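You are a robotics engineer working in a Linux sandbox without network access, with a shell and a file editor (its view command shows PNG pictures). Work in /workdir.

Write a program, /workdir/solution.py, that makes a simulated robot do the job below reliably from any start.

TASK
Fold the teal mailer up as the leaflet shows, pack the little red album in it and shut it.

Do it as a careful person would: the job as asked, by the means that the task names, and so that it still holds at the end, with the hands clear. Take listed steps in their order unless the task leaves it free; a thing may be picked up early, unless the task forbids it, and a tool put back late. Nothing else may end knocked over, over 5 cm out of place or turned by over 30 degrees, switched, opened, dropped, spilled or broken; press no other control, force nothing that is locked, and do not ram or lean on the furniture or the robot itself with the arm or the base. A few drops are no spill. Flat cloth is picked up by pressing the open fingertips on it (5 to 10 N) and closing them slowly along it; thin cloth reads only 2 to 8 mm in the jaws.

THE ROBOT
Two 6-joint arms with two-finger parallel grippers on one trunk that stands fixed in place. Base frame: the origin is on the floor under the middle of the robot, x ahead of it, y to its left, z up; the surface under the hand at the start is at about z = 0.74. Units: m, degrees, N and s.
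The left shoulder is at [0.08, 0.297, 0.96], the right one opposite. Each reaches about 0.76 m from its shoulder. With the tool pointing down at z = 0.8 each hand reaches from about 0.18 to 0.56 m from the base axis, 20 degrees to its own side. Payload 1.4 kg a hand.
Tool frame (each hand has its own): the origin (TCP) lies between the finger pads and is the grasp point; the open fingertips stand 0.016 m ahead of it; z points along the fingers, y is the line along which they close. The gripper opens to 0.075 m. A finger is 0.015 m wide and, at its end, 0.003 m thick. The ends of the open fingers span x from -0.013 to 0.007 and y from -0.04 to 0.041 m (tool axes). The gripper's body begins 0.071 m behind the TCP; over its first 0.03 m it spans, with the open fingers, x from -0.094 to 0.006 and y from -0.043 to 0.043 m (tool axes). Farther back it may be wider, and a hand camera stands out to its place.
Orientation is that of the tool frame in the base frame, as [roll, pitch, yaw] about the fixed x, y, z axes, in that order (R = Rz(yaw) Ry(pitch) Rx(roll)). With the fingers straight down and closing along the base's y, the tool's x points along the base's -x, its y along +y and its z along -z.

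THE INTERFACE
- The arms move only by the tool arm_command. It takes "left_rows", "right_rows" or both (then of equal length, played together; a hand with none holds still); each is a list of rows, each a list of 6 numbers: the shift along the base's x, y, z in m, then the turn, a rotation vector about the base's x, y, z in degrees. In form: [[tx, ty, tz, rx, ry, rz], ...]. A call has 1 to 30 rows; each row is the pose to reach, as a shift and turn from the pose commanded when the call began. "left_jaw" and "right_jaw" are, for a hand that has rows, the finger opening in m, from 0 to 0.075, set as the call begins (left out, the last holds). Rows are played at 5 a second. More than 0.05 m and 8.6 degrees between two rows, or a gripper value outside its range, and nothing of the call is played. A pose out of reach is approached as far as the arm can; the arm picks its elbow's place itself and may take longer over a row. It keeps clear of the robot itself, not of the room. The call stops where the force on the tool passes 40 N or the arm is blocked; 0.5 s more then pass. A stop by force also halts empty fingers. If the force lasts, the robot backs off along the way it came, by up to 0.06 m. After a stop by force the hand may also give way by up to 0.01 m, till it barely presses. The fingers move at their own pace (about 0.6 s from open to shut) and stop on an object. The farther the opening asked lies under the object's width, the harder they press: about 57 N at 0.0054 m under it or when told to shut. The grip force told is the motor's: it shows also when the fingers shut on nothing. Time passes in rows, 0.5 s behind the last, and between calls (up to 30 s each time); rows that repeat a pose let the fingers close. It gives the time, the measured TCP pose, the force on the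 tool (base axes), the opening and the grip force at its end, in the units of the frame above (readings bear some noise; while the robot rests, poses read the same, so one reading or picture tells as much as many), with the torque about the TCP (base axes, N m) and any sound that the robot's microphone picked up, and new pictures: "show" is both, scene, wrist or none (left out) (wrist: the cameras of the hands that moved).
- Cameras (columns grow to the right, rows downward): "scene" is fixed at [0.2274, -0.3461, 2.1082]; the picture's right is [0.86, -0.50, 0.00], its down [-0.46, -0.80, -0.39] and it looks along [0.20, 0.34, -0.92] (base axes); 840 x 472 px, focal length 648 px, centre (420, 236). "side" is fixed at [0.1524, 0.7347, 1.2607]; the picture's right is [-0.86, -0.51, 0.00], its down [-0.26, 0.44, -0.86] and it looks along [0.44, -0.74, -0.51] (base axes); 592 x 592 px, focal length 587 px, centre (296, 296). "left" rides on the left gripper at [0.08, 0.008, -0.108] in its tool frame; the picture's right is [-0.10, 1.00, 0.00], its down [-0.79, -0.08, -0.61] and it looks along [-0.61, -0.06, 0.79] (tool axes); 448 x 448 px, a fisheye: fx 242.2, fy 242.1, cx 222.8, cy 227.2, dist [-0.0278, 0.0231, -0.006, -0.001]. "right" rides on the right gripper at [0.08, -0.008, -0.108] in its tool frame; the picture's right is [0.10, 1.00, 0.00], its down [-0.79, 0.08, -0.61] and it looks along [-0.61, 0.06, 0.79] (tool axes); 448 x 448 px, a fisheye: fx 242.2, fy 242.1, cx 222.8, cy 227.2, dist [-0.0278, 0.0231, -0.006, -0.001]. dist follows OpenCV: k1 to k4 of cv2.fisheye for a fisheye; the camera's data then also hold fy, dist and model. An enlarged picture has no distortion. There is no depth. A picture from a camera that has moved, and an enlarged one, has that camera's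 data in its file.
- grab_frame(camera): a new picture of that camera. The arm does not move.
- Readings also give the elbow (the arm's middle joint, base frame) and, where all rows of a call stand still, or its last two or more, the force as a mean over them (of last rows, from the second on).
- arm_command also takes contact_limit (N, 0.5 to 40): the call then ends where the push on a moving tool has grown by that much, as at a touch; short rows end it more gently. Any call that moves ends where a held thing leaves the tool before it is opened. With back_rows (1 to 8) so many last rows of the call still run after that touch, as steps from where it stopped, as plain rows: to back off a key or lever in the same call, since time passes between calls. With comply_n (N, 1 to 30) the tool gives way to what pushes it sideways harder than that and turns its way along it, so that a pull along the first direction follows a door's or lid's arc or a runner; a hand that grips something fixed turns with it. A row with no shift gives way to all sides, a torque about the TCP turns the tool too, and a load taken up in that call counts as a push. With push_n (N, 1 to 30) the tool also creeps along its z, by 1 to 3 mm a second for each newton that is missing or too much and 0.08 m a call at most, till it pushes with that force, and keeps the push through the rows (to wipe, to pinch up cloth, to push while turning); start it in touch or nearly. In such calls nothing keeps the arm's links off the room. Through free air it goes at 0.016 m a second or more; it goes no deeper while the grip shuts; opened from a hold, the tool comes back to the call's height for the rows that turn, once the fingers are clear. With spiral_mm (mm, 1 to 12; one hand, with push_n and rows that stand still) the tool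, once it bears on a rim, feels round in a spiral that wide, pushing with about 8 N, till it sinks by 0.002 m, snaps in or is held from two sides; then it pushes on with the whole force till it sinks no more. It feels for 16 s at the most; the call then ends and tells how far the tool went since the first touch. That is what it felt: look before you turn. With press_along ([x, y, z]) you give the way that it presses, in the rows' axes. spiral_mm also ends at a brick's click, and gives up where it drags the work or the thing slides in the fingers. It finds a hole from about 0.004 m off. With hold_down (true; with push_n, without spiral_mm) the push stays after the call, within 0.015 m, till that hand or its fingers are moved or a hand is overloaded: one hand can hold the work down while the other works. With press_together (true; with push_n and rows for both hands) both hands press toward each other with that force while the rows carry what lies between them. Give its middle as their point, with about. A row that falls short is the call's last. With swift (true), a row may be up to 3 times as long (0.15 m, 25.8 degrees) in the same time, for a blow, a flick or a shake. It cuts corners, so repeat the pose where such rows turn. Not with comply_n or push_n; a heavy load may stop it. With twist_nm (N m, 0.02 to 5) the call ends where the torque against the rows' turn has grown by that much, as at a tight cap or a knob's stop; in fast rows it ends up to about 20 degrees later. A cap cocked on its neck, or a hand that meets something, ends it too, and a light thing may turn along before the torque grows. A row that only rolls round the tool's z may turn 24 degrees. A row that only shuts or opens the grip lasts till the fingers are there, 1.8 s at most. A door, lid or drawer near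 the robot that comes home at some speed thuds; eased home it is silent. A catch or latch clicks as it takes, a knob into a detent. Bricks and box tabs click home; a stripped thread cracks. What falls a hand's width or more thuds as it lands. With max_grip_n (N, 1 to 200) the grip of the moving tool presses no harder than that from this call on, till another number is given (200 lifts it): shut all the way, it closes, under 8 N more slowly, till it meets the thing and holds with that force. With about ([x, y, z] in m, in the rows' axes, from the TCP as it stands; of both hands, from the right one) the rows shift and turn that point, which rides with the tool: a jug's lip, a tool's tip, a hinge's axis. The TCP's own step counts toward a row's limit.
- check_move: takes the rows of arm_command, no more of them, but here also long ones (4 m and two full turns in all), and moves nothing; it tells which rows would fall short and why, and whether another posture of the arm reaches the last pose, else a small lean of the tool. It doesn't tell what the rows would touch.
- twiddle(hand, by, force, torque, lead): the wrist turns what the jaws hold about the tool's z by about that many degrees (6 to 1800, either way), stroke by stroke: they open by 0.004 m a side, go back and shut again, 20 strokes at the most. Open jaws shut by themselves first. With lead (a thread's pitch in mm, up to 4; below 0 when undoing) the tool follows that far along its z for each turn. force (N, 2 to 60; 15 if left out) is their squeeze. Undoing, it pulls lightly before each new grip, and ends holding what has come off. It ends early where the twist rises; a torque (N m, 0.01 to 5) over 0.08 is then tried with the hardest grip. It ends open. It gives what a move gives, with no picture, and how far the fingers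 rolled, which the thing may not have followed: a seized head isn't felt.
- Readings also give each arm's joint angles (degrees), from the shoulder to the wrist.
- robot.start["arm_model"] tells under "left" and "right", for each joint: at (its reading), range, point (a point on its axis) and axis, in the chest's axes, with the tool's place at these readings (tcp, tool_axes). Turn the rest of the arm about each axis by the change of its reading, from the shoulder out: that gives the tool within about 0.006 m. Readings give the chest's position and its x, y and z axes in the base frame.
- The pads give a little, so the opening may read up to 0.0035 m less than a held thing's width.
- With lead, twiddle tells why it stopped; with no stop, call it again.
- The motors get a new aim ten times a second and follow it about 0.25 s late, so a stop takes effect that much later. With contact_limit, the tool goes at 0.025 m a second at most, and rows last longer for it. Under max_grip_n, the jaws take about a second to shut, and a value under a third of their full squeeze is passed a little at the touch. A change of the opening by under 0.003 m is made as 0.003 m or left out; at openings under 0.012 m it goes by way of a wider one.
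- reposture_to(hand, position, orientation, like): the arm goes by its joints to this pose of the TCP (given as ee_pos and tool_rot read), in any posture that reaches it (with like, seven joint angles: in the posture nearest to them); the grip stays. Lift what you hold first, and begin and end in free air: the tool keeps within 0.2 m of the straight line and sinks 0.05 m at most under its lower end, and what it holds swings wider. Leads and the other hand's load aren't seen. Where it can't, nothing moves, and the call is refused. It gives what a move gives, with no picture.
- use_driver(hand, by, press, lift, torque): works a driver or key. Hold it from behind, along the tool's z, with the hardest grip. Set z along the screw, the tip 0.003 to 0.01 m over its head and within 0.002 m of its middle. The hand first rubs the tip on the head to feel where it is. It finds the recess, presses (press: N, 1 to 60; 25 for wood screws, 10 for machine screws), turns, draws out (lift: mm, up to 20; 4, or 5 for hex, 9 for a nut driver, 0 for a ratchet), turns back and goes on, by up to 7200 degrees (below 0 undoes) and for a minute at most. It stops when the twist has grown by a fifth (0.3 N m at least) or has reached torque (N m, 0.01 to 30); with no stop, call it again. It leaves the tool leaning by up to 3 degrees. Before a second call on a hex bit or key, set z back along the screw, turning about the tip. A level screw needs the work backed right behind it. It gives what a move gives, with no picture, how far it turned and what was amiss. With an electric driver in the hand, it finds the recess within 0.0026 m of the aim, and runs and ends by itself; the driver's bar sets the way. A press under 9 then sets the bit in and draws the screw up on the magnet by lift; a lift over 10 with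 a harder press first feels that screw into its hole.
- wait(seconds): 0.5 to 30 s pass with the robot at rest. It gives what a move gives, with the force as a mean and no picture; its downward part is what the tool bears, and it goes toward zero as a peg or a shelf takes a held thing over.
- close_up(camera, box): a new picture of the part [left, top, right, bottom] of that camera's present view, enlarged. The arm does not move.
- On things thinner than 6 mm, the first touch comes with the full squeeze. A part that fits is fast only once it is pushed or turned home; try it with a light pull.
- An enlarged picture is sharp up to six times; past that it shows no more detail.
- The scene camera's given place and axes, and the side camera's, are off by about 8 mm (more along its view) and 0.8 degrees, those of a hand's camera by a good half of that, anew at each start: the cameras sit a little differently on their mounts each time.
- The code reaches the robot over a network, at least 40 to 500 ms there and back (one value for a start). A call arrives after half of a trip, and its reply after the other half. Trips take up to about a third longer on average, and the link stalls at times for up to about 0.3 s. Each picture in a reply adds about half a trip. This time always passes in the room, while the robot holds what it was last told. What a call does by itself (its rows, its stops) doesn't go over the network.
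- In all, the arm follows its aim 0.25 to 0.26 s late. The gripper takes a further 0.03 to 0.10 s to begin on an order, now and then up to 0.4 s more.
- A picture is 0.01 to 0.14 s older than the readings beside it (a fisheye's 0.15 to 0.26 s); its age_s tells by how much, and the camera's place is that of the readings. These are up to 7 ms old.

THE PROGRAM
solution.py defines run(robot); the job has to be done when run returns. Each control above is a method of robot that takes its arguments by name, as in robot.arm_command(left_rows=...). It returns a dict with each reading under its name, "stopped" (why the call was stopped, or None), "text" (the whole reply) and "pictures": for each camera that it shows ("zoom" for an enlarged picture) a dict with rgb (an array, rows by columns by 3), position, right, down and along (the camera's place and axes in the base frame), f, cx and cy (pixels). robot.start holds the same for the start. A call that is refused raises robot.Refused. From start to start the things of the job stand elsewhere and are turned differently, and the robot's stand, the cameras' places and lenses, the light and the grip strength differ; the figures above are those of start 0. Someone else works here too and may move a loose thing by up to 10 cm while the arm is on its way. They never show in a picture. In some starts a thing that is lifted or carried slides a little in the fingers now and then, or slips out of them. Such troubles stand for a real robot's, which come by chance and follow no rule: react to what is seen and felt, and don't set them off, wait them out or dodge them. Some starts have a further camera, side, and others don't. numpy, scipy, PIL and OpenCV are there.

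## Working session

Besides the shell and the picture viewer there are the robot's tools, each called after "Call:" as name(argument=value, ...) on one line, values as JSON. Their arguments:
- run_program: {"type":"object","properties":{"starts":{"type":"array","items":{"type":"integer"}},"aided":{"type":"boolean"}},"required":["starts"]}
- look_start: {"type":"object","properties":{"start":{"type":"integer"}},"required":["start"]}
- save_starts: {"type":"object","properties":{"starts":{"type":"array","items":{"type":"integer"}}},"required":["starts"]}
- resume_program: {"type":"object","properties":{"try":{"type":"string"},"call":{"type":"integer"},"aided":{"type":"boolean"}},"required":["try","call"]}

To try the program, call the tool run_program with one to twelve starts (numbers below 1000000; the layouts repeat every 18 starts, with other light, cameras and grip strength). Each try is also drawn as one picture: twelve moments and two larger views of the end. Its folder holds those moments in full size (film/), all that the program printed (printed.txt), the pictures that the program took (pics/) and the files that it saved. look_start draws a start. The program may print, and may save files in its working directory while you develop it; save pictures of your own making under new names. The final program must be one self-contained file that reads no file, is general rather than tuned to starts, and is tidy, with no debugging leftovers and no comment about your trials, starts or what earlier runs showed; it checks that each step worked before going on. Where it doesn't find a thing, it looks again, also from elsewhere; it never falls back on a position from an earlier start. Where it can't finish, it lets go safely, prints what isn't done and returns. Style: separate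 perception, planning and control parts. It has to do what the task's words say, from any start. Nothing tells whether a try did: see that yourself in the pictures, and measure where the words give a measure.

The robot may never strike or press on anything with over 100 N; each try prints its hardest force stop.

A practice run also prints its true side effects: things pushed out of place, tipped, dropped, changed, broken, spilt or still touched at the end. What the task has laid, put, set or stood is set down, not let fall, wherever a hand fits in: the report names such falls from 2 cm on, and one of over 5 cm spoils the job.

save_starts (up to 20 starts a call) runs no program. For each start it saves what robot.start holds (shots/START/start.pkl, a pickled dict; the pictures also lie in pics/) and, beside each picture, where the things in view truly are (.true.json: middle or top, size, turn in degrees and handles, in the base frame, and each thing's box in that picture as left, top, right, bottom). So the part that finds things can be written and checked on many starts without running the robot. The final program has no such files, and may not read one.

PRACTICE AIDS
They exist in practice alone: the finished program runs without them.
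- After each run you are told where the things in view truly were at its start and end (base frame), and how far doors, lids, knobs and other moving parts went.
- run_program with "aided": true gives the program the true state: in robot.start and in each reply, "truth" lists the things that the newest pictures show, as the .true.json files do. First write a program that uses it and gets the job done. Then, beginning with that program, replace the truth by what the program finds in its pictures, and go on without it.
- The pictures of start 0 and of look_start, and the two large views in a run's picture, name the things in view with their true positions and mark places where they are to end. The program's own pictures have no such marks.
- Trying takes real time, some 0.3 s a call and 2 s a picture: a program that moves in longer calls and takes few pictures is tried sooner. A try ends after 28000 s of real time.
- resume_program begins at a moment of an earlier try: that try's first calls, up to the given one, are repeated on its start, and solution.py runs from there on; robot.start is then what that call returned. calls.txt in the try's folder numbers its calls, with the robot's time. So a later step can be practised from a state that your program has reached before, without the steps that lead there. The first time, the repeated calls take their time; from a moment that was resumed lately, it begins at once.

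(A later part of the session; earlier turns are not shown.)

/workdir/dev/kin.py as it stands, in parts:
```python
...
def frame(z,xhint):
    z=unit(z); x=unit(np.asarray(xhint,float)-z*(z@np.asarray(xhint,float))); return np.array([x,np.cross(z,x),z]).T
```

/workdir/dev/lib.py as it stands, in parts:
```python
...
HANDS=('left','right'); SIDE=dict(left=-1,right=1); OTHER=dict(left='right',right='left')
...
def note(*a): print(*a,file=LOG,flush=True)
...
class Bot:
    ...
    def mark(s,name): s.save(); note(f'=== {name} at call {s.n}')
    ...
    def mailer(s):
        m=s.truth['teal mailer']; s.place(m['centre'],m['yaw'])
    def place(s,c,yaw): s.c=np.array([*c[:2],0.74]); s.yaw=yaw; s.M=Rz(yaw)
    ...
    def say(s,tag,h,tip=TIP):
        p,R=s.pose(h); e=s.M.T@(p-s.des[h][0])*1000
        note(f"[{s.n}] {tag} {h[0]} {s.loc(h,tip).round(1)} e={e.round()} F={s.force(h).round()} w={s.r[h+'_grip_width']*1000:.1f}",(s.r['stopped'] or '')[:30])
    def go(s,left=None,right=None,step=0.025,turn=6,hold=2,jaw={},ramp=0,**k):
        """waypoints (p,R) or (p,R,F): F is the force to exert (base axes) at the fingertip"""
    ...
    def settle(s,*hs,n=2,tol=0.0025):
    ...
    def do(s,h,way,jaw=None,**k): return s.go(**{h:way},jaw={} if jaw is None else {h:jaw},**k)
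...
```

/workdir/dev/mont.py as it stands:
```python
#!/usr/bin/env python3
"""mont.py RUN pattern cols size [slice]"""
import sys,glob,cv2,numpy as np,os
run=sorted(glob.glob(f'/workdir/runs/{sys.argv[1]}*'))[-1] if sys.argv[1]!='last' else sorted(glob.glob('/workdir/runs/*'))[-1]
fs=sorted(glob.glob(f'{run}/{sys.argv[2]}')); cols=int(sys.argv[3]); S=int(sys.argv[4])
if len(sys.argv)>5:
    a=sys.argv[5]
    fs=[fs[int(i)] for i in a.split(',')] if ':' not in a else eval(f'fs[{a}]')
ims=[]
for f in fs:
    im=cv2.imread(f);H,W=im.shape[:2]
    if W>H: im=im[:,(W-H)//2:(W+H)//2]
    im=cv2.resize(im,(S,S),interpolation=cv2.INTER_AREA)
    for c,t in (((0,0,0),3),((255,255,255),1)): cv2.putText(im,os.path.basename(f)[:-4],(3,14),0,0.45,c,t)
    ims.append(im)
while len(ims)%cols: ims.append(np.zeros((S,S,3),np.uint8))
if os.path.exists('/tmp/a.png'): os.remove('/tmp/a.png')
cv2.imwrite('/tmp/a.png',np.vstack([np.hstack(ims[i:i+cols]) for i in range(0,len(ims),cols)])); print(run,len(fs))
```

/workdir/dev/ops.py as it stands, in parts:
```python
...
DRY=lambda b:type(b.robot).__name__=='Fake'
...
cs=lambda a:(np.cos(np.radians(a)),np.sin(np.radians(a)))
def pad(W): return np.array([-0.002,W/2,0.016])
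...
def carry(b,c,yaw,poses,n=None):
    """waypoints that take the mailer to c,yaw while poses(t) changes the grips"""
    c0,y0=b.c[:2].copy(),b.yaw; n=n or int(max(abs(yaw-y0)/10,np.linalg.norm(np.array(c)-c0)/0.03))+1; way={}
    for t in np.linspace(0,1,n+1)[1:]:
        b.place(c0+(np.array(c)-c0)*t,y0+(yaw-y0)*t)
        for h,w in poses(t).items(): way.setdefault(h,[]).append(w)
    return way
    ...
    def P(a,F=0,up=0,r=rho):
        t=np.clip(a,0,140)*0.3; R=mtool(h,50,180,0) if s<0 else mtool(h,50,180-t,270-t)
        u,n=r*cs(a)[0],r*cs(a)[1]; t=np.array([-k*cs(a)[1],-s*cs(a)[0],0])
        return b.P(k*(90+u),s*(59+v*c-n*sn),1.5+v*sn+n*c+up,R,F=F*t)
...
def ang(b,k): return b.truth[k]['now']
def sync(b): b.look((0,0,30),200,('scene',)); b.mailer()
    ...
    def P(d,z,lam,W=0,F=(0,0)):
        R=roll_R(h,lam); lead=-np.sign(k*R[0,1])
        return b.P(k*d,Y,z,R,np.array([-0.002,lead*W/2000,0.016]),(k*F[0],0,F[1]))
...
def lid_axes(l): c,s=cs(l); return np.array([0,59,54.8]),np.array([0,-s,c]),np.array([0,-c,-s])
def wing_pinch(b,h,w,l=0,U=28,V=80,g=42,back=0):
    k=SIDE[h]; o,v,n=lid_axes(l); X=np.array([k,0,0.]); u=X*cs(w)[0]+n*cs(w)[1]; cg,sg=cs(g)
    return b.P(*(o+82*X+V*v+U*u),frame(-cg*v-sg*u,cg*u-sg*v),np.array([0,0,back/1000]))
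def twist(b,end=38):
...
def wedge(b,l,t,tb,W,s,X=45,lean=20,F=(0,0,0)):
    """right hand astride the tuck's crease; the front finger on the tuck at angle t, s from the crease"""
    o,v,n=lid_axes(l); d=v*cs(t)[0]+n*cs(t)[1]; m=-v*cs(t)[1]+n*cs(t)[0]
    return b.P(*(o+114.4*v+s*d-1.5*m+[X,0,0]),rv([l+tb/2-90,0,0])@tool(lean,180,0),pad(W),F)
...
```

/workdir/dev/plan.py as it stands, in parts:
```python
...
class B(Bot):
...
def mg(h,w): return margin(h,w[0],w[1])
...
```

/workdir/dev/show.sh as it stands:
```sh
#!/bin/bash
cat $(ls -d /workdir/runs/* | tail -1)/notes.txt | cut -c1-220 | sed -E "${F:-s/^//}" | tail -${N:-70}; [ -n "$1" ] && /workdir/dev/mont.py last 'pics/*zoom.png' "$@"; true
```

View /tmp/a.png

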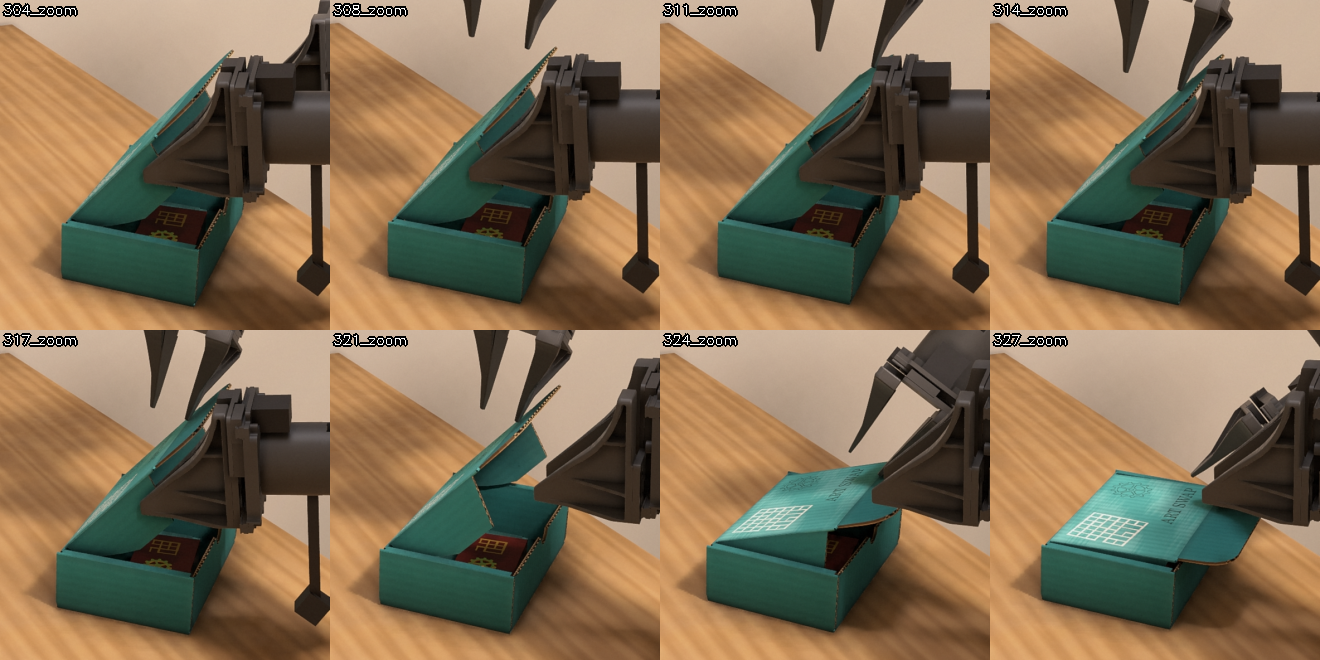

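```bash
cd /workdir; cat >> dev/ops.py <<'E'
def lid_clamp(b,h,l,V=68,X=62,U=1.5,g=55,W=0,back=0,up=1,F=(0,0,0)):
    """hand from the side across the lid's edge; with W the point given is the front finger's tip"""
    k=SIDE[h]; o,v,n=lid_axes(l); Xv=np.array([k,0,0.]); cg,sg=cs(g); R=frame(-cg*v-sg*Xv,up*(sg*v-cg*Xv))
    return b.P(*(o+X*Xv+V*v+U*n),R,np.array([-0.002,np.sign(R[:,1]@n)*W/2,0.016+back/1000]),F)
E
cat > /tmp/t.py <<'E'
from plan import *
sh=dict(bw=90,fw=89,lbe=90,lfe=90,low=90,lwt=90,liw=90,rfe=90,rbe=90,row=90,rwt=90,riw=90)
for c,yaw in (((0.45,0),-90),((0.45,0.05),-90),((0.45,0.05),-100),((0.42,0.03),-100),((0.42,0.0),-105),((0.47,0.05),-105)):
    b=B(c,yaw); print(c,yaw,'R twist',[round(mg('right',wing_pinch(b,'right',w,l))) for w,l in ((0,0),(50,5),(96,15),(96,38))],'wedge',[round(mg('right',wedge(b,l,118,118,.03,29))) for l in (38,60,76)])
    for up in (1,-1):
        print('   up',up,{g:[round(mg('left',lid_clamp(b,'left',l,g=g,up=up,back=bk))) for l,bk in ((0,70),(0,0),(20,0),(40,0),(40,60))] for g in (45,60,75)})
E
PYTHONPATH=dev python3 /tmp/t.py
```

```text
Traceback (most recent call last):
  File "/tmp/t.py", line 1, in <module>
    from plan import *
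  File "/workdir/dev/plan.py", line 3, in <module>
    from ops import *
  File "/workdir/dev/ops.py", line 1, in <module>
    from lib import *
  File "/workdir/dev/lib.py", line 3, in <module>
    import box
  File "/workdir/dev/box.py", line 1, in <module>
    import numpy as np, cv2
ModuleNotFoundError: No module named 'cv2'
```

```bash
cd /workdir; echo $PYTHONPATH; cp /tmp/t.py dev/t.py; python3 dev/t.py
```

```text
(0.45, 0) -90 R twist [36, 59, 53, 17] wedge [44, 55, 39]
   up 1 {45: [23, 14, 14, 16, 21], 60: [28, 13, 14, 16, 26], 75: [13, 4, 7, 12, 12]}
   up -1 {45: [27, 42, 52, 41, 34], 60: [28, 30, 36, 41, 35], 75: [13, 16, 19, 22, 15]}
(0.45, 0.05) -90 R twist [39, 65, 49, 25] wedge [41, 64, 49]
   up 1 {45: [23, 23, 22, 23, 31], 60: [22, 26, 26, 26, 24], 75: [9, 13, 13, 13, 10]}
   up -1 {45: [20, 37, 44, 38, 33], 60: [21, 29, 31, 34, 28], 75: [7, 13, 14, 16, 6]}
(0.45, 0.05) -100 R twist [53, 61, 40, 21] wedge [44, 68, 55]
   up 1 {45: [0, 20, 36, 35, 35], 60: [-12, 16, 26, 23, 21], 75: [-99, -2, 12, 9, 11]}
   up -1 {45: [-2, 19, 31, 31, 23], 60: [-11, 17, 23, 23, 5], 75: [-99, 0, 2, 0, -41]}
(0.42, 0.03) -100 R twist [52, 51, 39, 19] wedge [49, 58, 47]
   up 1 {45: [13, 30, 31, 31, 37], 60: [7, 28, 27, 25, 21], 75: [-14, 14, 12, 10, 10]}
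   up -1 {45: [11, 29, 36, 36, 28], 60: [6, 28, 28, 29, 12], 75: [-16, 13, 12, 11, -30]}
(0.42, 0.0) -105 R twist [53, 46, 38, 15] wedge [51, 54, 44]
   up 1 {45: [5, 24, 32, 32, 37], 60: [-2, 22, 27, 24, 21], 75: [-99, 10, 12, 10, 10]}
   up -1 {45: [3, 22, 34, 34, 27], 60: [-3, 22, 27, 27, 11], 75: [-99, 12, 12, 11, -30]}
(0.47, 0.05) -105 R twist [55, 64, 38, 17] wedge [43, 71, 58]
   up 1 {45: [-99, -99, 40, 36, 33], 60: [-99, -99, 26, 21, 21], 75: [-99, -99, -99, 10, -99]}
   up -1 {45: [-99, -99, 23, 24, 14], 60: [-99, -99, 12, 11, -8], 75: [-99, -99, -16, -26, -56]}
```

```bash
cd /workdir; cat >> dev/ops.py <<'E'
def wing_arc(b,h,w,s,W,l=0,**k): return lid_clamp(b,h,l,X=82+s*cs(w)[0]+1.5*cs(w)[1],U=s*cs(w)[1]-1.5*cs(w)[0],W=W,**k)
def clamp(b,h='left'):
    look=lambda:b.look((0,30,110),150); W=0.045; sync(b)
    b.do(h,[wing_arc(b,h,-35,32,W,back=45),wing_arc(b,h,-35,32,W)],jaw=W,turn=8); b.settle(h); look()
    b.do(h,[wing_arc(b,h,w,30,W) for w in (0,25,50,75,100,125)],step=0.008); b.say('arc',h); look()
    b.do(h,lid_clamp(b,h,0),jaw=0.0,ramp=3,hold=4); b.say('clamp',h); look(); b.mark('clamped')
def twist2(b,end=40):
    look=lambda:b.look((0,20,90),150); ws=((20,0),(40,3),(60,7),(80,11),(96,15),(96,23),(96,31),(96,end))
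    b.go(right=[wing_pinch(b,'right',w,l) for w,l in ws],left=[lid_clamp(b,'left',l,F=(0,0,-3*l/end)) for w,l in ws],turn=7); look(); b.mark('swung')
def shut(b,l):
    h='right'; look=lambda:b.look((0,0,80),150); W=0.05
    b.do(h,wing_pinch(b,h,93,l),jaw=0.036,hold=3); b.do(h,wing_pinch(b,h,90,l,back=60),step=0.015); look(); b.mailer(); l0=l
    if not DRY(b): l=ang(b,'lid')
    b.shape.update(l=l,rlw=90)
    p,R,_=wedge(b,l,-25,110,W,36); b.do(h,[(p+b.M@[0.08,-0.03,0.06],R),(p+[0,0,0.04],R),(p,R)],jaw=W,turn=8)
    b.do(h,[wedge(b,l,t,110,W,s) for t,s in ((0,36),(25,36),(50,36))],step=0.008); b.say('wedge',h,pad(W)); look()
    b.do(h,[wedge(b,l,t,110,W,s) for t,s in ((75,36),(100,35))],step=0.008); b.say('wedge',h,pad(W)); look(); b.mark('tuck bent')
    W=0.031; b.do(h,wedge(b,l,118,118,W,29),jaw=W,ramp=3); look(); b.mark('wedge')
    b.do('left',lid_clamp(b,'left',l0),jaw=0.02,hold=3); b.do('left',lid_clamp(b,'left',l0,back=70),step=0.012); look(); b.mailer(); b.mark('left off')
    b.do(h,[wedge(b,a,118,118,W,29) for a in np.linspace(l,60,4)[1:]],step=0.008); look()
    b.do(h,[wedge(b,a,118,118,W,29) for a in (68,75)],step=0.008); b.say('swung',h,pad(W)); look(); b.mark('tuck entered')
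E
cat > solution.py <<'E'
import sys; sys.path.insert(0,'/workdir/dev')
from ops import *
def run(robot):
    b=Bot(robot,('053_start14',238))
    b.shape=dict(bw=90,fw=89,lbe=90,lfe=90,low=90,lwt=90,liw=90,rfe=90,rbe=90,row=90,rwt=90,riw=90)
    h='left'; b.mem['biasleft']=0; b.do('right',(*b.des['right'],np.array([0,0,-2.])))
    b.do(h,wing_pinch(b,h,0),jaw=0.04,hold=3); b.do(h,wing_pinch(b,h,0,back=70))
    q0=ik(h,*b.des[h]); q1=ik(h,*wing_arc(b,h,-35,32,0.045,back=60)[:2]); note(q0,q1)
    b.do(h,[(lambda p,R:(p+[0,0,0.06*np.sin(np.pi*t)],R))(*fk(h,q0+(q1-q0)*t)[:2]) for t in np.linspace(0,1,12)],turn=8)
    clamp(b); twist2(b); shut(b,40)
E
dev/dry.py 14
```

```text
call 239: {'r:rlw': 7}
call 240: {'r:rlw': 7}
call 241: {'r:rlw': 7}
call 242: joint 5 {'r:rlw': 7}
call 243: {'r:rlw': 7}
call 245: {'r:rlw': 7}
call 248: {'r:rlw': 7}
call 251: {'l:llw': 2, 'r:rlw': 7}
call 254: {'l:llw': 1, 'r:rlw': 6}
call 258: platform 5 joint 5 
call 261: {'l:llw': 2}
call 262: {'l:llw': 2}
call 265: {'l:llw': 2, 'r:tf': 1}
call 268: {'l:llw': 2, 'r:tf': 1}
call 271: {'r:tf': 1}
call 272: {'r:tf': 1}
call 275: {'r:tf': 1, 'r:l': 2}
call 278: {'r:tf': 0}
dry ok 280 calls
```

```bash
cd /workdir; sed -i 's/twist2(b); shut(b,40)/twist2(b,38); shut(b,38)/' solution.py; sed -i "s/b.do(h,wing_pinch(b,h,90,l,back=60),step=0.015); look(); b.mailer(); l0=l/b.do(h,wing_pinch(b,h,88,l-4,back=50),step=0.015); look(); b.mailer(); l0=l/" dev/ops.py; dev/dry.py 14 | grep -E "plat|joint|hands|FAIL"
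```

```text
call 242: joint 5 {'r:rlw': 7}
```

Call:
resume_program(try="053_start14", call=238, aided=true)

```text
start 14: the program crashed; ended at 600 s after 6 calls; force stops 0; side effects: swap box right dust is still touched; picture: runs/056_start14/film.png
truly, at the start (base frame, m): teal mailer middle [0.43, 0.047, 0.741], turned -79.0 degrees; little red album middle [0.632, -0.148, 0.751], turned -163.0 degrees; teal mailer inside top [0.434, 0.048, 0.743], turned -79.0 degrees; teal mailer left front ear middle [0.326, 0.145, 0.741], turned to -0.0 degrees (shut 90.0, open 0.0); teal mailer front wall middle [0.347, 0.031, 0.741], turned to 0.0 degrees (shut 90.0, open 0.0); teal mailer left outer wall middle [0.408, 0.165, 0.741], turned to -0.0 degrees (shut 90.0, open 0.0); teal mailer left wall top middle [0.402, 0.194, 0.741], turned to 0.0 degrees (shut 90.0, open 0.0); teal mailer left inner wall middle [0.397, 0.223, 0.741], turned to 0.0 degrees (shut 90.0, open 0.0); teal mailer right front ear middle [0.369, -0.083, 0.741], turned to -0.0 degrees (shut 90.0, open 0.0); teal mailer left back ear middle [0.491, 0.177, 0.741], turned to 0.0 degrees (shut 90.0, open 0.0); teal mailer back wall middle [0.515, 0.063, 0.741], turned to -0.0 degrees (shut 90.0, open 0.0); teal mailer right outer wall middle [0.453, -0.071, 0.741], turned to -0.0 degrees (shut 90.0, open 0.0); teal mailer right wall top middle [0.458, -0.1, 0.741], turned to 0.0 degrees (shut 90.0, open 0.0); teal mailer right back ear middle [0.535, -0.051, 0.741], turned to 0.0 degrees (shut 90.0, open 0.0); teal mailer right inner wall middle [0.464, -0.129, 0.741], turned to 0.0 degrees (shut 90.0, open 0.0); teal mailer left lid wing middle [0.579, 0.178, 0.741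], turned to 0.0 degrees (shut 90.0, open 0.0)
truly, at the end (base frame, m): teal mailer middle [0.457, 0.005, 0.742], turned -95.0 degrees; little red album middle [0.446, 0.015, 0.754], turned 1.0 degrees; teal mailer inside top [0.461, 0.004, 0.743], turned -95.0 degrees; teal mailer right lid wing middle [0.507, -0.101, 0.853], turned to -5.0 degrees (shut 90.0, open 0.0); teal mailer left lid wing middle [0.522, 0.101, 0.854], turned to 0.5 degrees (shut 90.0, open 0.0); teal mailer right wall top middle [0.449, -0.085, 0.795], turned to 86.0 degrees (shut 90.0, open 0.0); teal mailer lid middle [0.514, 0.0, 0.852], turned to 2.0 degrees (shut 90.0, open 0.0); teal mailer tuck flap middle [0.511, 0.0, 0.932], turned to 0.5 degrees (shut 90.0, open 0.0); teal mailer right outer wall middle [0.449, -0.089, 0.768], turned to 89.5 degrees (shut 90.0, open 0.0); teal mailer right inner wall middle [0.45, -0.082, 0.769], turned to 93.2 degrees (shut 90.0, open 0.0); teal mailer right front ear middle [0.416, -0.083, 0.767], turned to 89.5 degrees (shut 90.0, open 0.0); teal mailer back wall middle [0.516, 0.0, 0.769], turned to 89.9 degrees (shut 90.0, open 0.0); teal mailer left wall top middle [0.464, 0.094, 0.795], turned to 90.8 degrees (shut 90.0, open 0.0); teal mailer left outer wall middle [0.464, 0.098, 0.769], turned to 89.5 degrees (shut 90.0, open 0.0); teal mailer left inner wall middle [0.464, 0.091, 0.769], turned to 88.4 degrees (shut 90.0, open 0.0); teal mailer front wall middle [0.398, 0.009, 0.768], turned to 89.4 degrees (shut 90.0, open 0.0)
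truly, parts that move: teal mailer left front ear turns from 90 (shut) to 0 (open) degrees: -0 at the start, -0 to -0 on the way, -0 at the end; teal mailer front wall turns from 90 (shut) to 0 (open) degrees: 0 at the start, 0 to 89.4 on the way, 89.4 at the end; teal mailer left outer wall turns from 90 (shut) to 0 (open) degrees: -0 at the start, -0 to 89.5 on the way, 89.5 at the end; teal mailer left wall top turns from 90 (shut) to 0 (open) degrees: 0 at the start, 0 to 90.9 on the way, 90.8 at the end; teal mailer left inner wall turns from 90 (shut) to 0 (open) degrees: 0 at the start, 0 to 88.4 on the way, 88.4 at the end; teal mailer right front ear turns from 90 (shut) to 0 (open) degrees: -0 at the start, -0 to 89.5 on the way, 89.5 at the end; teal mailer left back ear turns from 90 (shut) to 0 (open) degrees: 0 at the start, 0 to 0 on the way, 0 at the end; teal mailer back wall turns from 90 (shut) to 0 (open) degrees: -0 at the start, -0 to 89.9 on the way, 89.9 at the end
Traceback (most recent call last):
  File "solution.py", line 10, in run
    clamp(b); twist2(b,38); shut(b,38)
    ~~~~~^^^
  File "/workdir/dev/ops.py", line 238, in clamp
    b.do(h,[wing_arc(b,h,-35,32,W,back=45),wing_arc(b,h,-35,32,W)],jaw=W,turn=8); b.settle(h); look()
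    ~~~~^^^^^^^^^^^^^^^^^^^^^^^^^^^^^^^^^^^^^^^^^^^^^^^^^^^^^^^^^^^^^^^^^^^^^^^^
  File "/workdir/dev/lib.py", line 114, in do
    def do(s,h,way,jaw=None,**k): return s.go(**{h:way},jaw={} if jaw is None else {h:jaw},**k)
                                         ~~~~^^^^^^^^^^^^^^^^^^^^^^^^^^^^^^^^^^^^^^^^^^^^^^^^^^
  File "/workdir/dev/lib.py", line 79, in go
    if margin(h,p,R)<0: raise RuntimeError(f'reach {h} after call {s.n}: {(s.M.T@(p-s.c)*1000).round()} q={q}')
                        ^^^^^^^^^^^^^^^^^^^^^^^^^^^^^^^^^^^^^^^^^^^^^^^^^^^^^^^^^^^^^^^^^^^^^^^^^^^^^^^^^^^^^^^
RuntimeError: reach left after call 244: [-156.  101.  159.] q=None
```

```bash
cd /workdir; F='s/ (l|r)(be|fe|iw|ow|wt)=[0-9]+//g;s/array//g' dev/show.sh 6 260 2::2
```

```text
[ -8.1935  40.6829  64.6514  67.3533 -41.4756  79.0347] [  3.4774  60.8915  53.6755  70.3839 -54.8496 -83.9525]
       bw=90 fw=89 l=2 rlw=-5 [-5.  7.  2.] -5 0Traceback (most recent call last):
  File "/workdir/dev/mont.py", line 18, in <module>
    cv2.imwrite('/tmp/a.png',np.vstack([np.hstack(ims[i:i+cols]) for i in range(0,len(ims),cols)])); print(run,len(fs))
                             ~~~~~~~~~^^^^^^^^^^^^^^^^^^^^^^^^^^^^^^^^^^^^^^^^^^^^^^^^^^^^^^^^^^^^
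    return _nx.concatenate(arrs, 0, dtype=dtype, casting=casting)
           ~~~~~~~~~~~~~~~^^^^^^^^^^^^^^^^^^^^^^^^^^^^^^^^^^^^^^^
ValueError: need at least one array to concatenate
```

View /tmp/a.png

```text
The path /tmp/a.png does not exist. Please provide a valid path.
```

```bash
cd /workdir; python3 - <<'E'
s=open('dev/ops.py').read()
s=s.replace("""    b.go(right=[wing_pinch(b,'right',w,l) for w,l in ws],left=[lid_clamp(b,'left',l,F=(0,0,-3*l/end)) for w,l in ws],turn=7); look(); b.mark('swung')""",
"""    def poses(t): w,l=ws[round(t*8)-1]; return dict(right=wing_pinch(b,'right',w,l),left=lid_clamp(b,'left',l,F=(0,0,-3*l/end)))
    b.go(**carry(b,(0.455,0.03),-90,poses,8),turn=7); look(); b.mark('swung')""")
open('dev/ops.py','w').write(s)
s=open('solution.py').read()
s=s.replace("    q0=ik","    b.go(**carry(b,(0.41,0.02),-86,lambda t:dict(right=(*wing_pinch(b,'right',0)[:2],np.array([0,0,-2.])))),step=0.012)\n    q0=ik")
open('solution.py','w').write(s)
E
dev/dry.py 14 | grep -E "plat|joint|hands|FAIL"
```

```text
(no output)
```

Call:
resume_program(try="053_start14", call=238, aided=true)

```text
start 14: the program crashed; ended at 624 s after 25 calls; force stops 0; side effects: swap box left dust is still touched; picture: runs/057_start14/film.png
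truly, at the start (base frame, m): teal mailer middle [0.43, 0.047, 0.741], turned -79.0 degrees; little red album middle [0.632, -0.148, 0.751], turned -163.0 degrees; teal mailer inside top [0.434, 0.048, 0.743], turned -79.0 degrees; teal mailer left front ear middle [0.326, 0.145, 0.741], turned to -0.0 degrees (shut 90.0, open 0.0); teal mailer front wall middle [0.347, 0.031, 0.741], turned to 0.0 degrees (shut 90.0, open 0.0); teal mailer left outer wall middle [0.408, 0.165, 0.741], turned to -0.0 degrees (shut 90.0, open 0.0); teal mailer left wall top middle [0.402, 0.194, 0.741], turned to 0.0 degrees (shut 90.0, open 0.0); teal mailer left inner wall middle [0.397, 0.223, 0.741], turned to 0.0 degrees (shut 90.0, open 0.0); teal mailer right front ear middle [0.369, -0.083, 0.741], turned to -0.0 degrees (shut 90.0, open 0.0); teal mailer left back ear middle [0.491, 0.177, 0.741], turned to 0.0 degrees (shut 90.0, open 0.0); teal mailer back wall middle [0.515, 0.063, 0.741], turned to -0.0 degrees (shut 90.0, open 0.0); teal mailer right outer wall middle [0.453, -0.071, 0.741], turned to -0.0 degrees (shut 90.0, open 0.0); teal mailer right wall top middle [0.458, -0.1, 0.741], turned to 0.0 degrees (shut 90.0, open 0.0); teal mailer right back ear middle [0.535, -0.051, 0.741], turned to 0.0 degrees (shut 90.0, open 0.0); teal mailer right inner wall middle [0.464, -0.129, 0.741], turned to 0.0 degrees (shut 90.0, open 0.0); teal mailer left lid wing middle [0.579, 0.178, 0.741], turned to 0.0 degrees (shut 90.0, open 0.0)
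truly, at the end (base frame, m): teal mailer middle [0.432, 0.038, 0.741], turned -80.0 degrees; little red album middle [0.417, 0.046, 0.754], turned 15.0 degrees; teal mailer inside top [0.436, 0.038, 0.743], turned -80.0 degrees; teal mailer left lid wing middle [0.435, 0.141, 0.84], turned to 8.1 degrees (shut 90.0, open 0.0); teal mailer lid middle [0.455, 0.042, 0.841], turned to 35.0 degrees (shut 90.0, open 0.0); teal mailer left wall top middle [0.416, 0.127, 0.794], turned to 90.8 degrees (shut 90.0, open 0.0); teal mailer right lid wing middle [0.454, -0.044, 0.831], turned to 84.3 degrees (shut 90.0, open 0.0); teal mailer left inner wall middle [0.417, 0.123, 0.768], turned to 88.4 degrees (shut 90.0, open 0.0); teal mailer left outer wall middle [0.416, 0.13, 0.768], turned to 89.5 degrees (shut 90.0, open 0.0); teal mailer right wall top middle [0.448, -0.051, 0.795], turned to 86.0 degrees (shut 90.0, open 0.0); teal mailer tuck flap middle [0.409, 0.034, 0.906], turned to -1.4 degrees (shut 90.0, open 0.0); teal mailer right front ear middle [0.415, -0.057, 0.767], turned to 89.5 degrees (shut 90.0, open 0.0); teal mailer back wall middle [0.49, 0.048, 0.768], turned to 91.5 degrees (shut 90.0, open 0.0); teal mailer right inner wall middle [0.447, -0.047, 0.769], turned to 93.2 degrees (shut 90.0, open 0.0); teal mailer right outer wall middle [0.448, -0.054, 0.768], turned to 89.5 degrees (shut 90.0, open 0.0); teal mailer front wall middle [0.374, 0.027, 0.768], turned to 89.5 degrees (shut 90.0, open 0.0)
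truly, parts that move: teal mailer left front ear turns from 90 (shut) to 0 (open) degrees: -0 at the start, -0 to 89.5 on the way, 89.5 at the end; teal mailer front wall turns from 90 (shut) to 0 (open) degrees: 0 at the start, 0 to 89.5 on the way, 89.5 at the end; teal mailer left outer wall turns from 90 (shut) to 0 (open) degrees: -0 at the start, -0 to 89.5 on the way, 89.5 at the end; teal mailer left wall top turns from 90 (shut) to 0 (open) degrees: 0 at the start, 0 to 90.9 on the way, 90.8 at the end; teal mailer left inner wall turns from 90 (shut) to 0 (open) degrees: 0 at the start, 0 to 88.4 on the way, 88.4 at the end; teal mailer right front ear turns from 90 (shut) to 0 (open) degrees: -0 at the start, -0 to 89.5 on the way, 89.5 at the end; teal mailer left back ear turns from 90 (shut) to 0 (open) degrees: 0 at the start, 0 to 0 on the way, 0 at the end; teal mailer back wall turns from 90 (shut) to 0 (open) degrees: -0 at the start, -0 to 91.5 on the way, 91.5 at the end
Traceback (most recent call last):
  File "solution.py", line 11, in run
    clamp(b); twist2(b,38); shut(b,38)
                            ~~~~^^^^^^
  File "/workdir/dev/ops.py", line 250, in shut
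    p,R,_=wedge(b,l,-25,110,W,36); b.do(h,[(p+b.M@[0.08,-0.03,0.06],R),(p+[0,0,0.04],R),(p,R)],jaw=W,turn=8)
                                   ~~~~^^^^^^^^^^^^^^^^^^^^^^^^^^^^^^^^^^^^^^^^^^^^^^^^^^^^^^^^^^^^^^^^^^^^^
  File "/workdir/dev/lib.py", line 114, in do
    def do(s,h,way,jaw=None,**k): return s.go(**{h:way},jaw={} if jaw is None else {h:jaw},**k)
                                         ~~~~^^^^^^^^^^^^^^^^^^^^^^^^^^^^^^^^^^^^^^^^^^^^^^^^^^
  File "/workdir/dev/lib.py", line 79, in go
    if margin(h,p,R)<0: raise RuntimeError(f'reach {h} after call {s.n}: {(s.M.T@(p-s.c)*1000).round()} q={q}')
                        ^^^^^^^^^^^^^^^^^^^^^^^^^^^^^^^^^^^^^^^^^^^^^^^^^^^^^^^^^^^^^^^^^^^^^^^^^^^^^^^^^^^^^^^
RuntimeError: reach right after call 263: [ 92.  -1. 249.] q=[ 30.7396  44.9988  38.6751  88.9817  18.6543 -68.0525]
```

```bash
cd /workdir; F='s/ (l|r)(be|fe|iw|ow|wt)=[0-9]+//g;s/array//g' dev/show.sh 6 260 2::2
```

```text
[ -8.1935  40.6829  64.6514  67.3533 -41.4756  79.0347] [  7.469   45.4506  82.6786  56.8097 -54.8503 -83.967 ]
       bw=91 fw=89 l=3 [ 3. 10.  1.] -1 0
    settle ('l', ([8.8, 7.1, 3. ]), ([-1.5, -0.5, -1.7,  0.3,  2.9, -4.4]), ([-1,  1,  1, -1,  1, -1]))
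    settle ('l', ([-1.6,  5.3,  1.3]), ([ 0. , -0.5, -0.2, -0.4,  1.2, -2.7]), ([ 1,  1,  1, -1, -1,  1]))
    settled ('l', ([-1.8,  2.3, -1.9]), ([ 0.1, -0.3,  0.3, -0.2,  1.2, -2.6]))
       bw=91 l=3 [0. 0. 1.] 0 0
[251] arc l [-69.5  61.2 124.3] e=[-3.  5.  1.] F=[-2. -2.  1.] w=45.1 
       bw=91 llw=4 l=2 rlw=7 [  8. -14.   2.] 9 0
[254] clamp l [-64.3  62.2 124.7] e=[-2.  5.  2.] F=[ 0. -1.  0.] w=0.0 
       bw=91 l=2 rlw=7 [  7. -14.   2.] 8 0
=== clamped at call 256
       bw=91 fw=89 llw=8 l=39 rlw=102 tf=-4 [ -6. -19.   5.] 8 2
=== swung at call 259
       bw=92 fw=90 llw=8 l=35 rlw=84 [ -8. -23.   1.] 10 0
/workdir/runs/057_start14 5
```

View /tmp/a.png

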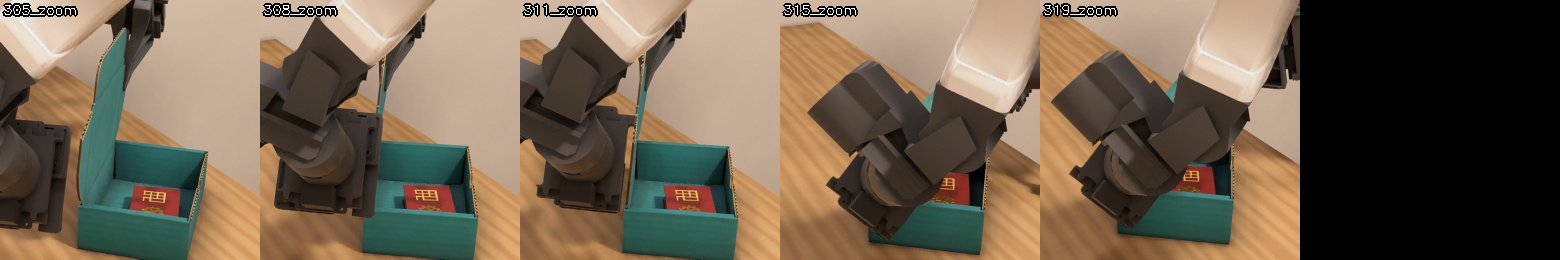

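```bash
cd /workdir; python3 - <<'E'
s=open('dev/ops.py').read()
i=s.index("def clamp(b,h='left'):"); j=s.index("def shut(b,l):",i)
s=s[:i]+'''def jway(b,h,w,bulge=(0,0,0),n=10):
    q0=ik(h,*b.des[h]); q1=ik(h,*w[:2])
    return [(lambda p,R:(p+b.M@np.array(bulge)/1000*np.sin(np.pi*t),R))(*fk(h,q0+(q1-q0)*t)[:2]) for t in np.linspace(0,1,n+1)[1:]]
def twist1(b,l=10):
    ws=((20,0),(40,2),(60,4),(80,7),(96,l)); look=lambda:b.look((0,20,90),150)
    b.go(**carry(b,(0.425,0.03),-90,lambda t:{h:wing_pinch(b,h,*ws[round(t*5)-1]) for h in HANDS},5),turn=7)
    b.do('right',(*b.des['right'],np.array([0,0,-3.])))
    b.do('left',wing_pinch(b,'left',90,l),jaw=0.036,hold=3); b.do('left',wing_pinch(b,'left',75,l,back=55),step=0.015); look(); b.mark('twisted')
def clamp(b,l=10,h='left'):
    look=lambda:b.look((0,30,110),150); W=0.04; keep=b.c[:2].copy(),b.yaw; b.mailer()
    if not DRY(b): l=ang(b,'lid')
    b.shape.update(l=l,llw=53,rlw=96); G=lambda X,**k:lid_clamp(b,h,l,X=X,U=26,W=W,**k)
    b.do(h,jway(b,h,G(135,back=30),(-40,0,40))+[G(135)],jaw=W,turn=8); b.settle(h); look()
    b.do(h,G(62),step=0.008); b.say('across',h); look()
    b.do(h,lid_clamp(b,h,l),jaw=0.0,ramp=3,hold=4); b.say('clamp',h); look(); b.mark('clamped'); b.place(*keep); return l
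def twist2(b,l,end=40):
    look=lambda:b.look((0,20,90),150)
    b.go(**carry(b,(0.455,0.03),-90,lambda t:dict(right=wing_pinch(b,'right',96,l+(end-l)*t),left=lid_clamp(b,'left',l+(end-l)*t,F=(0,0,-3*t))),4),turn=4); look(); b.mark('swung')
'''+s[j:]
s=s.replace("[(p+b.M@[0.08,-0.03,0.06],R),(p+[0,0,0.04],R),(p,R)],jaw=W,turn=8)\n    b.do(h,[wedge(b,l,t,110,W,s) for t,s in ((0,36)","jway(b,h,(p+[0,0,0.02],R),(50,0,30))+[(p,R)],jaw=W,turn=8)\n    b.do(h,[wedge(b,l,t,110,W,s) for t,s in ((0,36)")
open('dev/ops.py','w').write(s)
E
cat > solution.py <<'E'
import sys; sys.path.insert(0,'/workdir/dev')
from ops import *
def run(robot):
    b=Bot(robot,('053_start14',238))
    b.shape=dict(bw=90,fw=89,lbe=90,lfe=90,low=90,lwt=90,liw=90,rfe=90,rbe=90,row=90,rwt=90,riw=90)
    b.mem['biasleft']=0
    twist1(b); l=clamp(b); twist2(b,l,38); shut(b,38)
E
dev/dry.py 14 | grep -E "plat|joint|hands|FAIL"
```

```text
call 239: hands 10 {'l:l': 3, 'l:tf': 1, 'l:llw': 1}
call 240: hands 10 
```

Call:
resume_program(try="053_start14", call=238, aided=true)

```text
start 14: the program ran to its end; ended at 641 s after 44 calls; force stops 0; side effects: swap box lid is still touched; swap box flap is still touched; picture: runs/058_start14/film.png
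truly, at the start (base frame, m): teal mailer middle [0.43, 0.047, 0.741], turned -79.0 degrees; little red album middle [0.632, -0.148, 0.751], turned -163.0 degrees; teal mailer inside top [0.434, 0.048, 0.743], turned -79.0 degrees; teal mailer left front ear middle [0.326, 0.145, 0.741], turned to -0.0 degrees (shut 90.0, open 0.0); teal mailer front wall middle [0.347, 0.031, 0.741], turned to 0.0 degrees (shut 90.0, open 0.0); teal mailer left outer wall middle [0.408, 0.165, 0.741], turned to -0.0 degrees (shut 90.0, open 0.0); teal mailer left wall top middle [0.402, 0.194, 0.741], turned to 0.0 degrees (shut 90.0, open 0.0); teal mailer left inner wall middle [0.397, 0.223, 0.741], turned to 0.0 degrees (shut 90.0, open 0.0); teal mailer right front ear middle [0.369, -0.083, 0.741], turned to -0.0 degrees (shut 90.0, open 0.0); teal mailer left back ear middle [0.491, 0.177, 0.741], turned to 0.0 degrees (shut 90.0, open 0.0); teal mailer back wall middle [0.515, 0.063, 0.741], turned to -0.0 degrees (shut 90.0, open 0.0); teal mailer right outer wall middle [0.453, -0.071, 0.741], turned to -0.0 degrees (shut 90.0, open 0.0); teal mailer right wall top middle [0.458, -0.1, 0.741], turned to 0.0 degrees (shut 90.0, open 0.0); teal mailer right back ear middle [0.535, -0.051, 0.741], turned to 0.0 degrees (shut 90.0, open 0.0); teal mailer right inner wall middle [0.464, -0.129, 0.741], turned to 0.0 degrees (shut 90.0, open 0.0); teal mailer left lid wing middle [0.579, 0.178, 0.741], turned to 0.0 degrees (shut 90.0, open 0.0)
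truly, at the end (base frame, m): teal mailer middle [0.436, 0.013, 0.741], turned -85.0 degrees; little red album middle [0.421, 0.021, 0.754], turned 10.0 degrees; teal mailer inside top [0.44, 0.013, 0.743], turned -85.0 degrees; teal mailer right lid wing middle [0.441, -0.07, 0.812], turned to 87.6 degrees (shut 90.0, open 0.0); teal mailer tuck flap middle [0.382, 0.008, 0.875], turned to -6.2 degrees (shut 90.0, open 0.0); teal mailer lid middle [0.446, 0.014, 0.827], turned to 53.8 degrees (shut 90.0, open 0.0); teal mailer right wall top middle [0.443, -0.077, 0.795], turned to 86.8 degrees (shut 90.0, open 0.0); teal mailer right inner wall middle [0.443, -0.073, 0.769], turned to 92.4 degrees (shut 90.0, open 0.0); teal mailer right outer wall middle [0.444, -0.08, 0.768], turned to 89.5 degrees (shut 90.0, open 0.0); teal mailer front wall middle [0.377, 0.008, 0.768], turned to 89.5 degrees (shut 90.0, open 0.0); teal mailer left lid wing middle [0.428, 0.09, 0.813], turned to 103.3 degrees (shut 90.0, open 0.0); teal mailer right back ear middle [0.476, -0.074, 0.766], turned to 89.5 degrees (shut 90.0, open 0.0); teal mailer left wall top middle [0.429, 0.103, 0.794], turned to 90.8 degrees (shut 90.0, open 0.0); teal mailer back wall middle [0.494, 0.018, 0.768], turned to 91.4 degrees (shut 90.0, open 0.0); teal mailer left outer wall middle [0.428, 0.106, 0.768], turned to 89.5 degrees (shut 90.0, open 0.0); teal mailer left inner wall middle [0.429, 0.099, 0.768], turned to 88.4 degrees (shut 90.0, open 0.0)
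truly, parts that move: teal mailer left front ear turns from 90 (shut) to 0 (open) degrees: -0 at the start, -0 to -0 on the way, -0 at the end; teal mailer front wall turns from 90 (shut) to 0 (open) degrees: 0 at the start, 0 to 89.5 on the way, 89.5 at the end; teal mailer left outer wall turns from 90 (shut) to 0 (open) degrees: -0 at the start, -0 to 89.5 on the way, 89.5 at the end; teal mailer left wall top turns from 90 (shut) to 0 (open) degrees: 0 at the start, 0 to 90.9 on the way, 90.8 at the end; teal mailer left inner wall turns from 90 (shut) to 0 (open) degrees: 0 at the start, 0 to 88.4 on the way, 88.4 at the end; teal mailer right front ear turns from 90 (shut) to 0 (open) degrees: -0 at the start, -0 to -0 on the way, -0 at the end; teal mailer left back ear turns from 90 (shut) to 0 (open) degrees: 0 at the start, 0 to 0 on the way, 0 at the end; teal mailer back wall turns from 90 (shut) to 0 (open) degrees: -0 at the start, -0 to 91.5 on the way, 91.4 at the end
```

```bash
cd /workdir; F='s/ (l|r)(be|fe|iw|ow|wt)=[0-9]+//g;s/array//g' dev/show.sh 8 196 1:
```

```text
       bw=91 fw=89 llw=53 l=10 rlw=91 [0. 4. 1.] -5 0
=== twisted at call 244
    settle ('l', ([4.7, 8.6, 4.6]), ([-1.1, -1.8,  0.2, -2.3,  2.6, -5.3]), ([-1,  1,  1, -1, -1, -1]))
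    settle ('l', ([-1.8,  6.2,  2.3]), ([ 0.1, -0.2, -0.6, -0.3,  0.5, -3.4]), ([ 1,  1, -1,  1, -1,  1]))
    settled ('l', ([-0.6,  1.4, -0.7]), ([ 0. , -0.2,  0.3, -0. ,  0.5, -3.5]))
       bw=91 fw=89 llw=53 l=10 rlw=91 [-1. -0.  1.] -1 0
[250] across l [-66.3  40.3 116.3] e=[-4. -0. -4.] F=[-2.  2. -2.] w=40.3 
       bw=91 fw=89 llw=123 l=10 rlw=89 [-1.  3.  1.] -3 0
[253] clamp l [-66.4  43.6 116.7] e=[-4. -1. -5.] F=[-3. -6.  0.] w=4.1 
       bw=91 fw=89 llw=172 l=10 rlw=93 [ 2. -1.  1.] 1 0
=== clamped at call 255
       bw=91 fw=89 llw=172 l=38 rlw=98 [ 7. -7.  3.] 1 1
=== swung at call 258
       bw=91 fw=89 llw=172 l=35 rlw=84 [ 9. -3.  5.] 4 2
[264] wedge r [ 49.7 -44.7 153.5] e=[ 5. -2.  1.] F=[-1.  4.  2.] w=50.1 
       bw=92 fw=90 llw=172 l=34 rlw=84 tf=-9 [-0. 12.  4.] 4 2
[267] wedge r [ 45.2 -32.  126.7] e=[0. 1. 2.] F=[ 1. -4. -1.] w=50.1 
       bw=92 fw=90 llw=172 l=35 rlw=84 tf=-8 [-2. 10.  2.] 3 0
=== tuck bent at call 269
       bw=92 fw=90 llw=172 l=35 rlw=84 tf=-9 [-3.  6.  2.] 2 0
=== wedge at call 272
       bw=91 fw=90 llw=103 l=24 rlw=75 tf=-9 [  6. -10.   1.] 5 0
=== left off at call 276
       bw=91 fw=90 llw=103 l=35 rlw=84 [  3. -17.   1.] -6 0
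[280] swung r [ 39.7 -36.6  70.1] e=[-5.  9. 14.] F=[ 1. -2.  6.] w=31.3 
       bw=91 fw=90 llw=103 l=54 rlw=88 tf=-6 [ 0. -6.  1.] -4 0
=== tuck entered at call 282
/workdir/runs/058_start14 24
```

View /tmp/a.png

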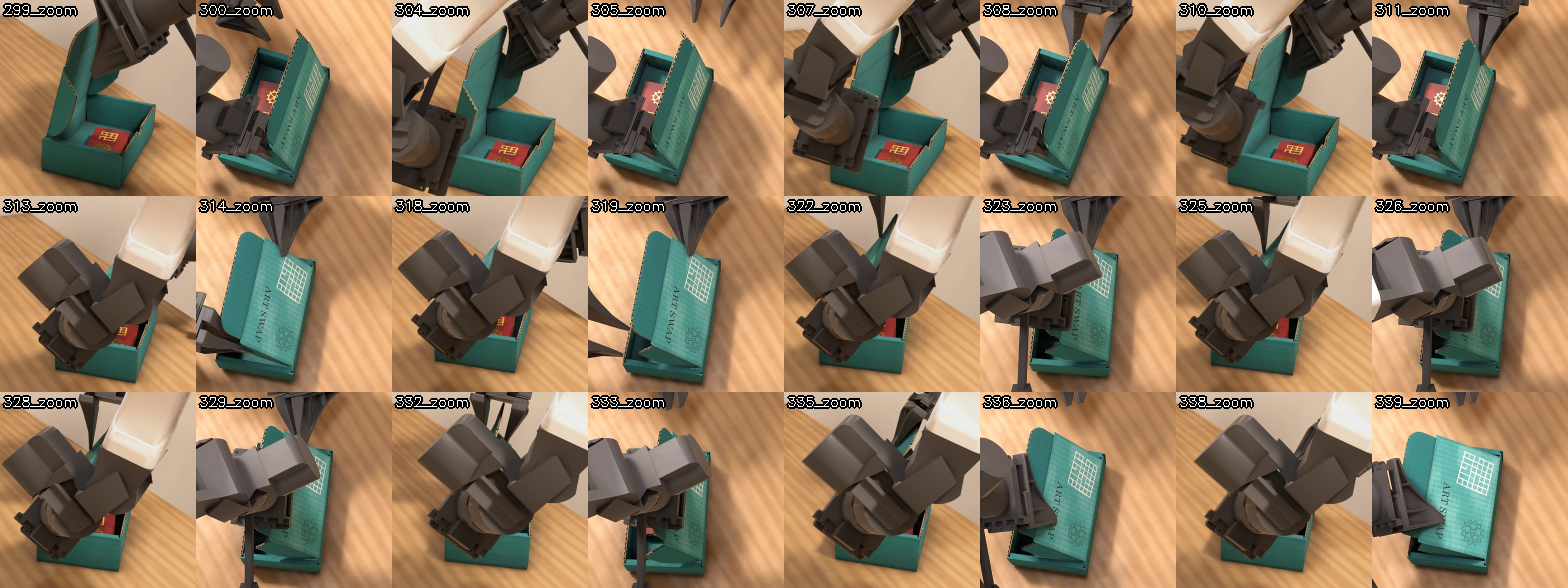

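```bash
cd /workdir; python3 - <<'E'
s=open('dev/ops.py').read()
i=s.index("def twist1(b,l=10):")
s=s[:i]+'''def tuck_pinch(b,t,l,s=28,X=30,g=30,back=0):
    o,v,n=lid_axes(l); d=v*cs(t)[0]+n*cs(t)[1]; Xv=np.array([1.,0,0]); cg,sg=cs(g)
    return b.P(*(o+114.4*v+s*d+X*Xv),frame(-cg*d-sg*Xv,Xv),np.array([0,0,back/1000]))
def twist1(b,l=4):
    ws=((20,0),(40,1),(60,2),(80,3),(92,l)); look=lambda:b.look((0,20,110),150)
    b.go(**carry(b,(0.43,0.02),-90,lambda t:{h:wing_pinch(b,h,*ws[round(t*5)-1]) for h in HANDS},5),turn=7,hold=10)
    b.go(**{h:[wing_pinch(b,h,w,l,F=(0,0,-2)) for w in (70,50)] for h in HANDS},turn=8,hold=0)
    b.do('right',wing_pinch(b,'right',50,l),jaw=0.036,hold=3)
    b.go(right=wing_pinch(b,'right',50,l,back=55),left=wing_pinch(b,'left',10,l,F=(0,0,-3)),step=0.015); look(); b.mark('twisted')
def fold_tuck(b,l=4):
    h='right'; look=lambda:b.look((0,20,130),130); keep=b.c[:2].copy(),b.yaw; b.mailer(); l0=l
    if not DRY(b): l=ang(b,'lid')
    b.shape.update(l=l,llw=10,rlw=53)
    b.do(h,jway(b,h,tuck_pinch(b,0,l,back=45),(30,0,30)),jaw=0.04,turn=8,hold=0); b.do(h,tuck_pinch(b,0,l),step=0.012); b.do(h,tuck_pinch(b,0,l),jaw=0,hold=4); b.say('tuck',h)
    b.do(h,[tuck_pinch(b,t,l) for t in (20,40,60,80,95)],turn=7); look()
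    W=0.04; R=b.M.T@b.des[h][1]; o,v,n=lid_axes(l); up=np.sign(R[2,1])
    def top(t,s): return b.P(*(o+114.4*v+s*(v*cs(t)[0]+n*cs(t)[1])-1.5*(n*cs(t)[0]-v*cs(t)[1])+[25,0,0]),R,np.array([-0.002,up*W/2,0.016]))
    b.do(h,top(95,22),jaw=W,ramp=3); b.do(h,[top(110,24),top(125,26)],step=0.008,hold=8); look()
    b.do(h,[top(95,26),top(70,40),top(70,75)],step=0.015); b.place(*keep)
    b.do('left',wing_pinch(b,'left',35,l0),hold=0); b.do('left',wing_pinch(b,'left',35,l0),jaw=0.036,hold=3); b.do('left',wing_pinch(b,'left',45,l0,back=55),step=0.015); look(); b.mailer(); b.mark('tuck folded')
def straddle(b,l=4,end=42):
    look=lambda:b.look((0,30,100),150); W=0.036
    if not DRY(b): l=ang(b,'lid')
    b.shape.update(l=l,llw=53,rlw=53,tf=70); G=lambda h,X,l,V=68,**k:lid_clamp(b,h,l,V=V,X=X,U=26,W=W,g=65,up=-1,**k)
    b.go(**{h:jway(b,h,G(h,135,l,back=10),(SIDE[h]*40,0,20))+[G(h,135,l)] for h in HANDS},jaw={h:W for h in HANDS},turn=8); b.settle(*HANDS); look()
    b.go(**{h:G(h,70,l) for h in HANDS},step=0.008); look(); b.mark('straddled')
    b.go(**{h:[G(h,70,l+(end-l)*t,V=68-8*t) for t in (0.25,0.5,0.75,1)] for h in HANDS},turn=4,step=0.008); look(); b.mark('swung')
'''
s=s.replace("def wing_pinch(b,h,w,l=0,U=28,V=80,g=42,back=0):","def wing_pinch(b,h,w,l=0,U=28,V=80,g=42,back=0,F=(0,0,0)):").replace("frame(-cg*v-sg*u,cg*u-sg*v),np.array([0,0,back/1000]))","frame(-cg*v-sg*u,cg*u-sg*v),np.array([0,0,back/1000]),F)")
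open('dev/ops.py','w').write(s)
E
cat > solution.py <<'E'
import sys; sys.path.insert(0,'/workdir/dev')
from ops import *
def run(robot):
    b=Bot(robot,('053_start14',238))
    b.shape=dict(bw=90,fw=89,lbe=90,lfe=90,low=90,lwt=90,liw=90,rfe=90,rbe=90,row=90,rwt=90,riw=90)
    b.mem['biasleft']=0
    twist1(b); fold_tuck(b); straddle(b)
E
dev/dry.py 14
```

```text
call 239: {'l:l': 5, 'l:tf': 1, 'l:llw': 1}
call 245: {'l:llw': 7}
call 246: {'l:llw': 7}
call 247: {'l:llw': 7, 'r:tf': 1}
FAIL reach right after call 247: [ 30.  23. 167.] q=[ 47.0876  47.4126 135.7908 -96.8252 -16.995  -93.0623]
```

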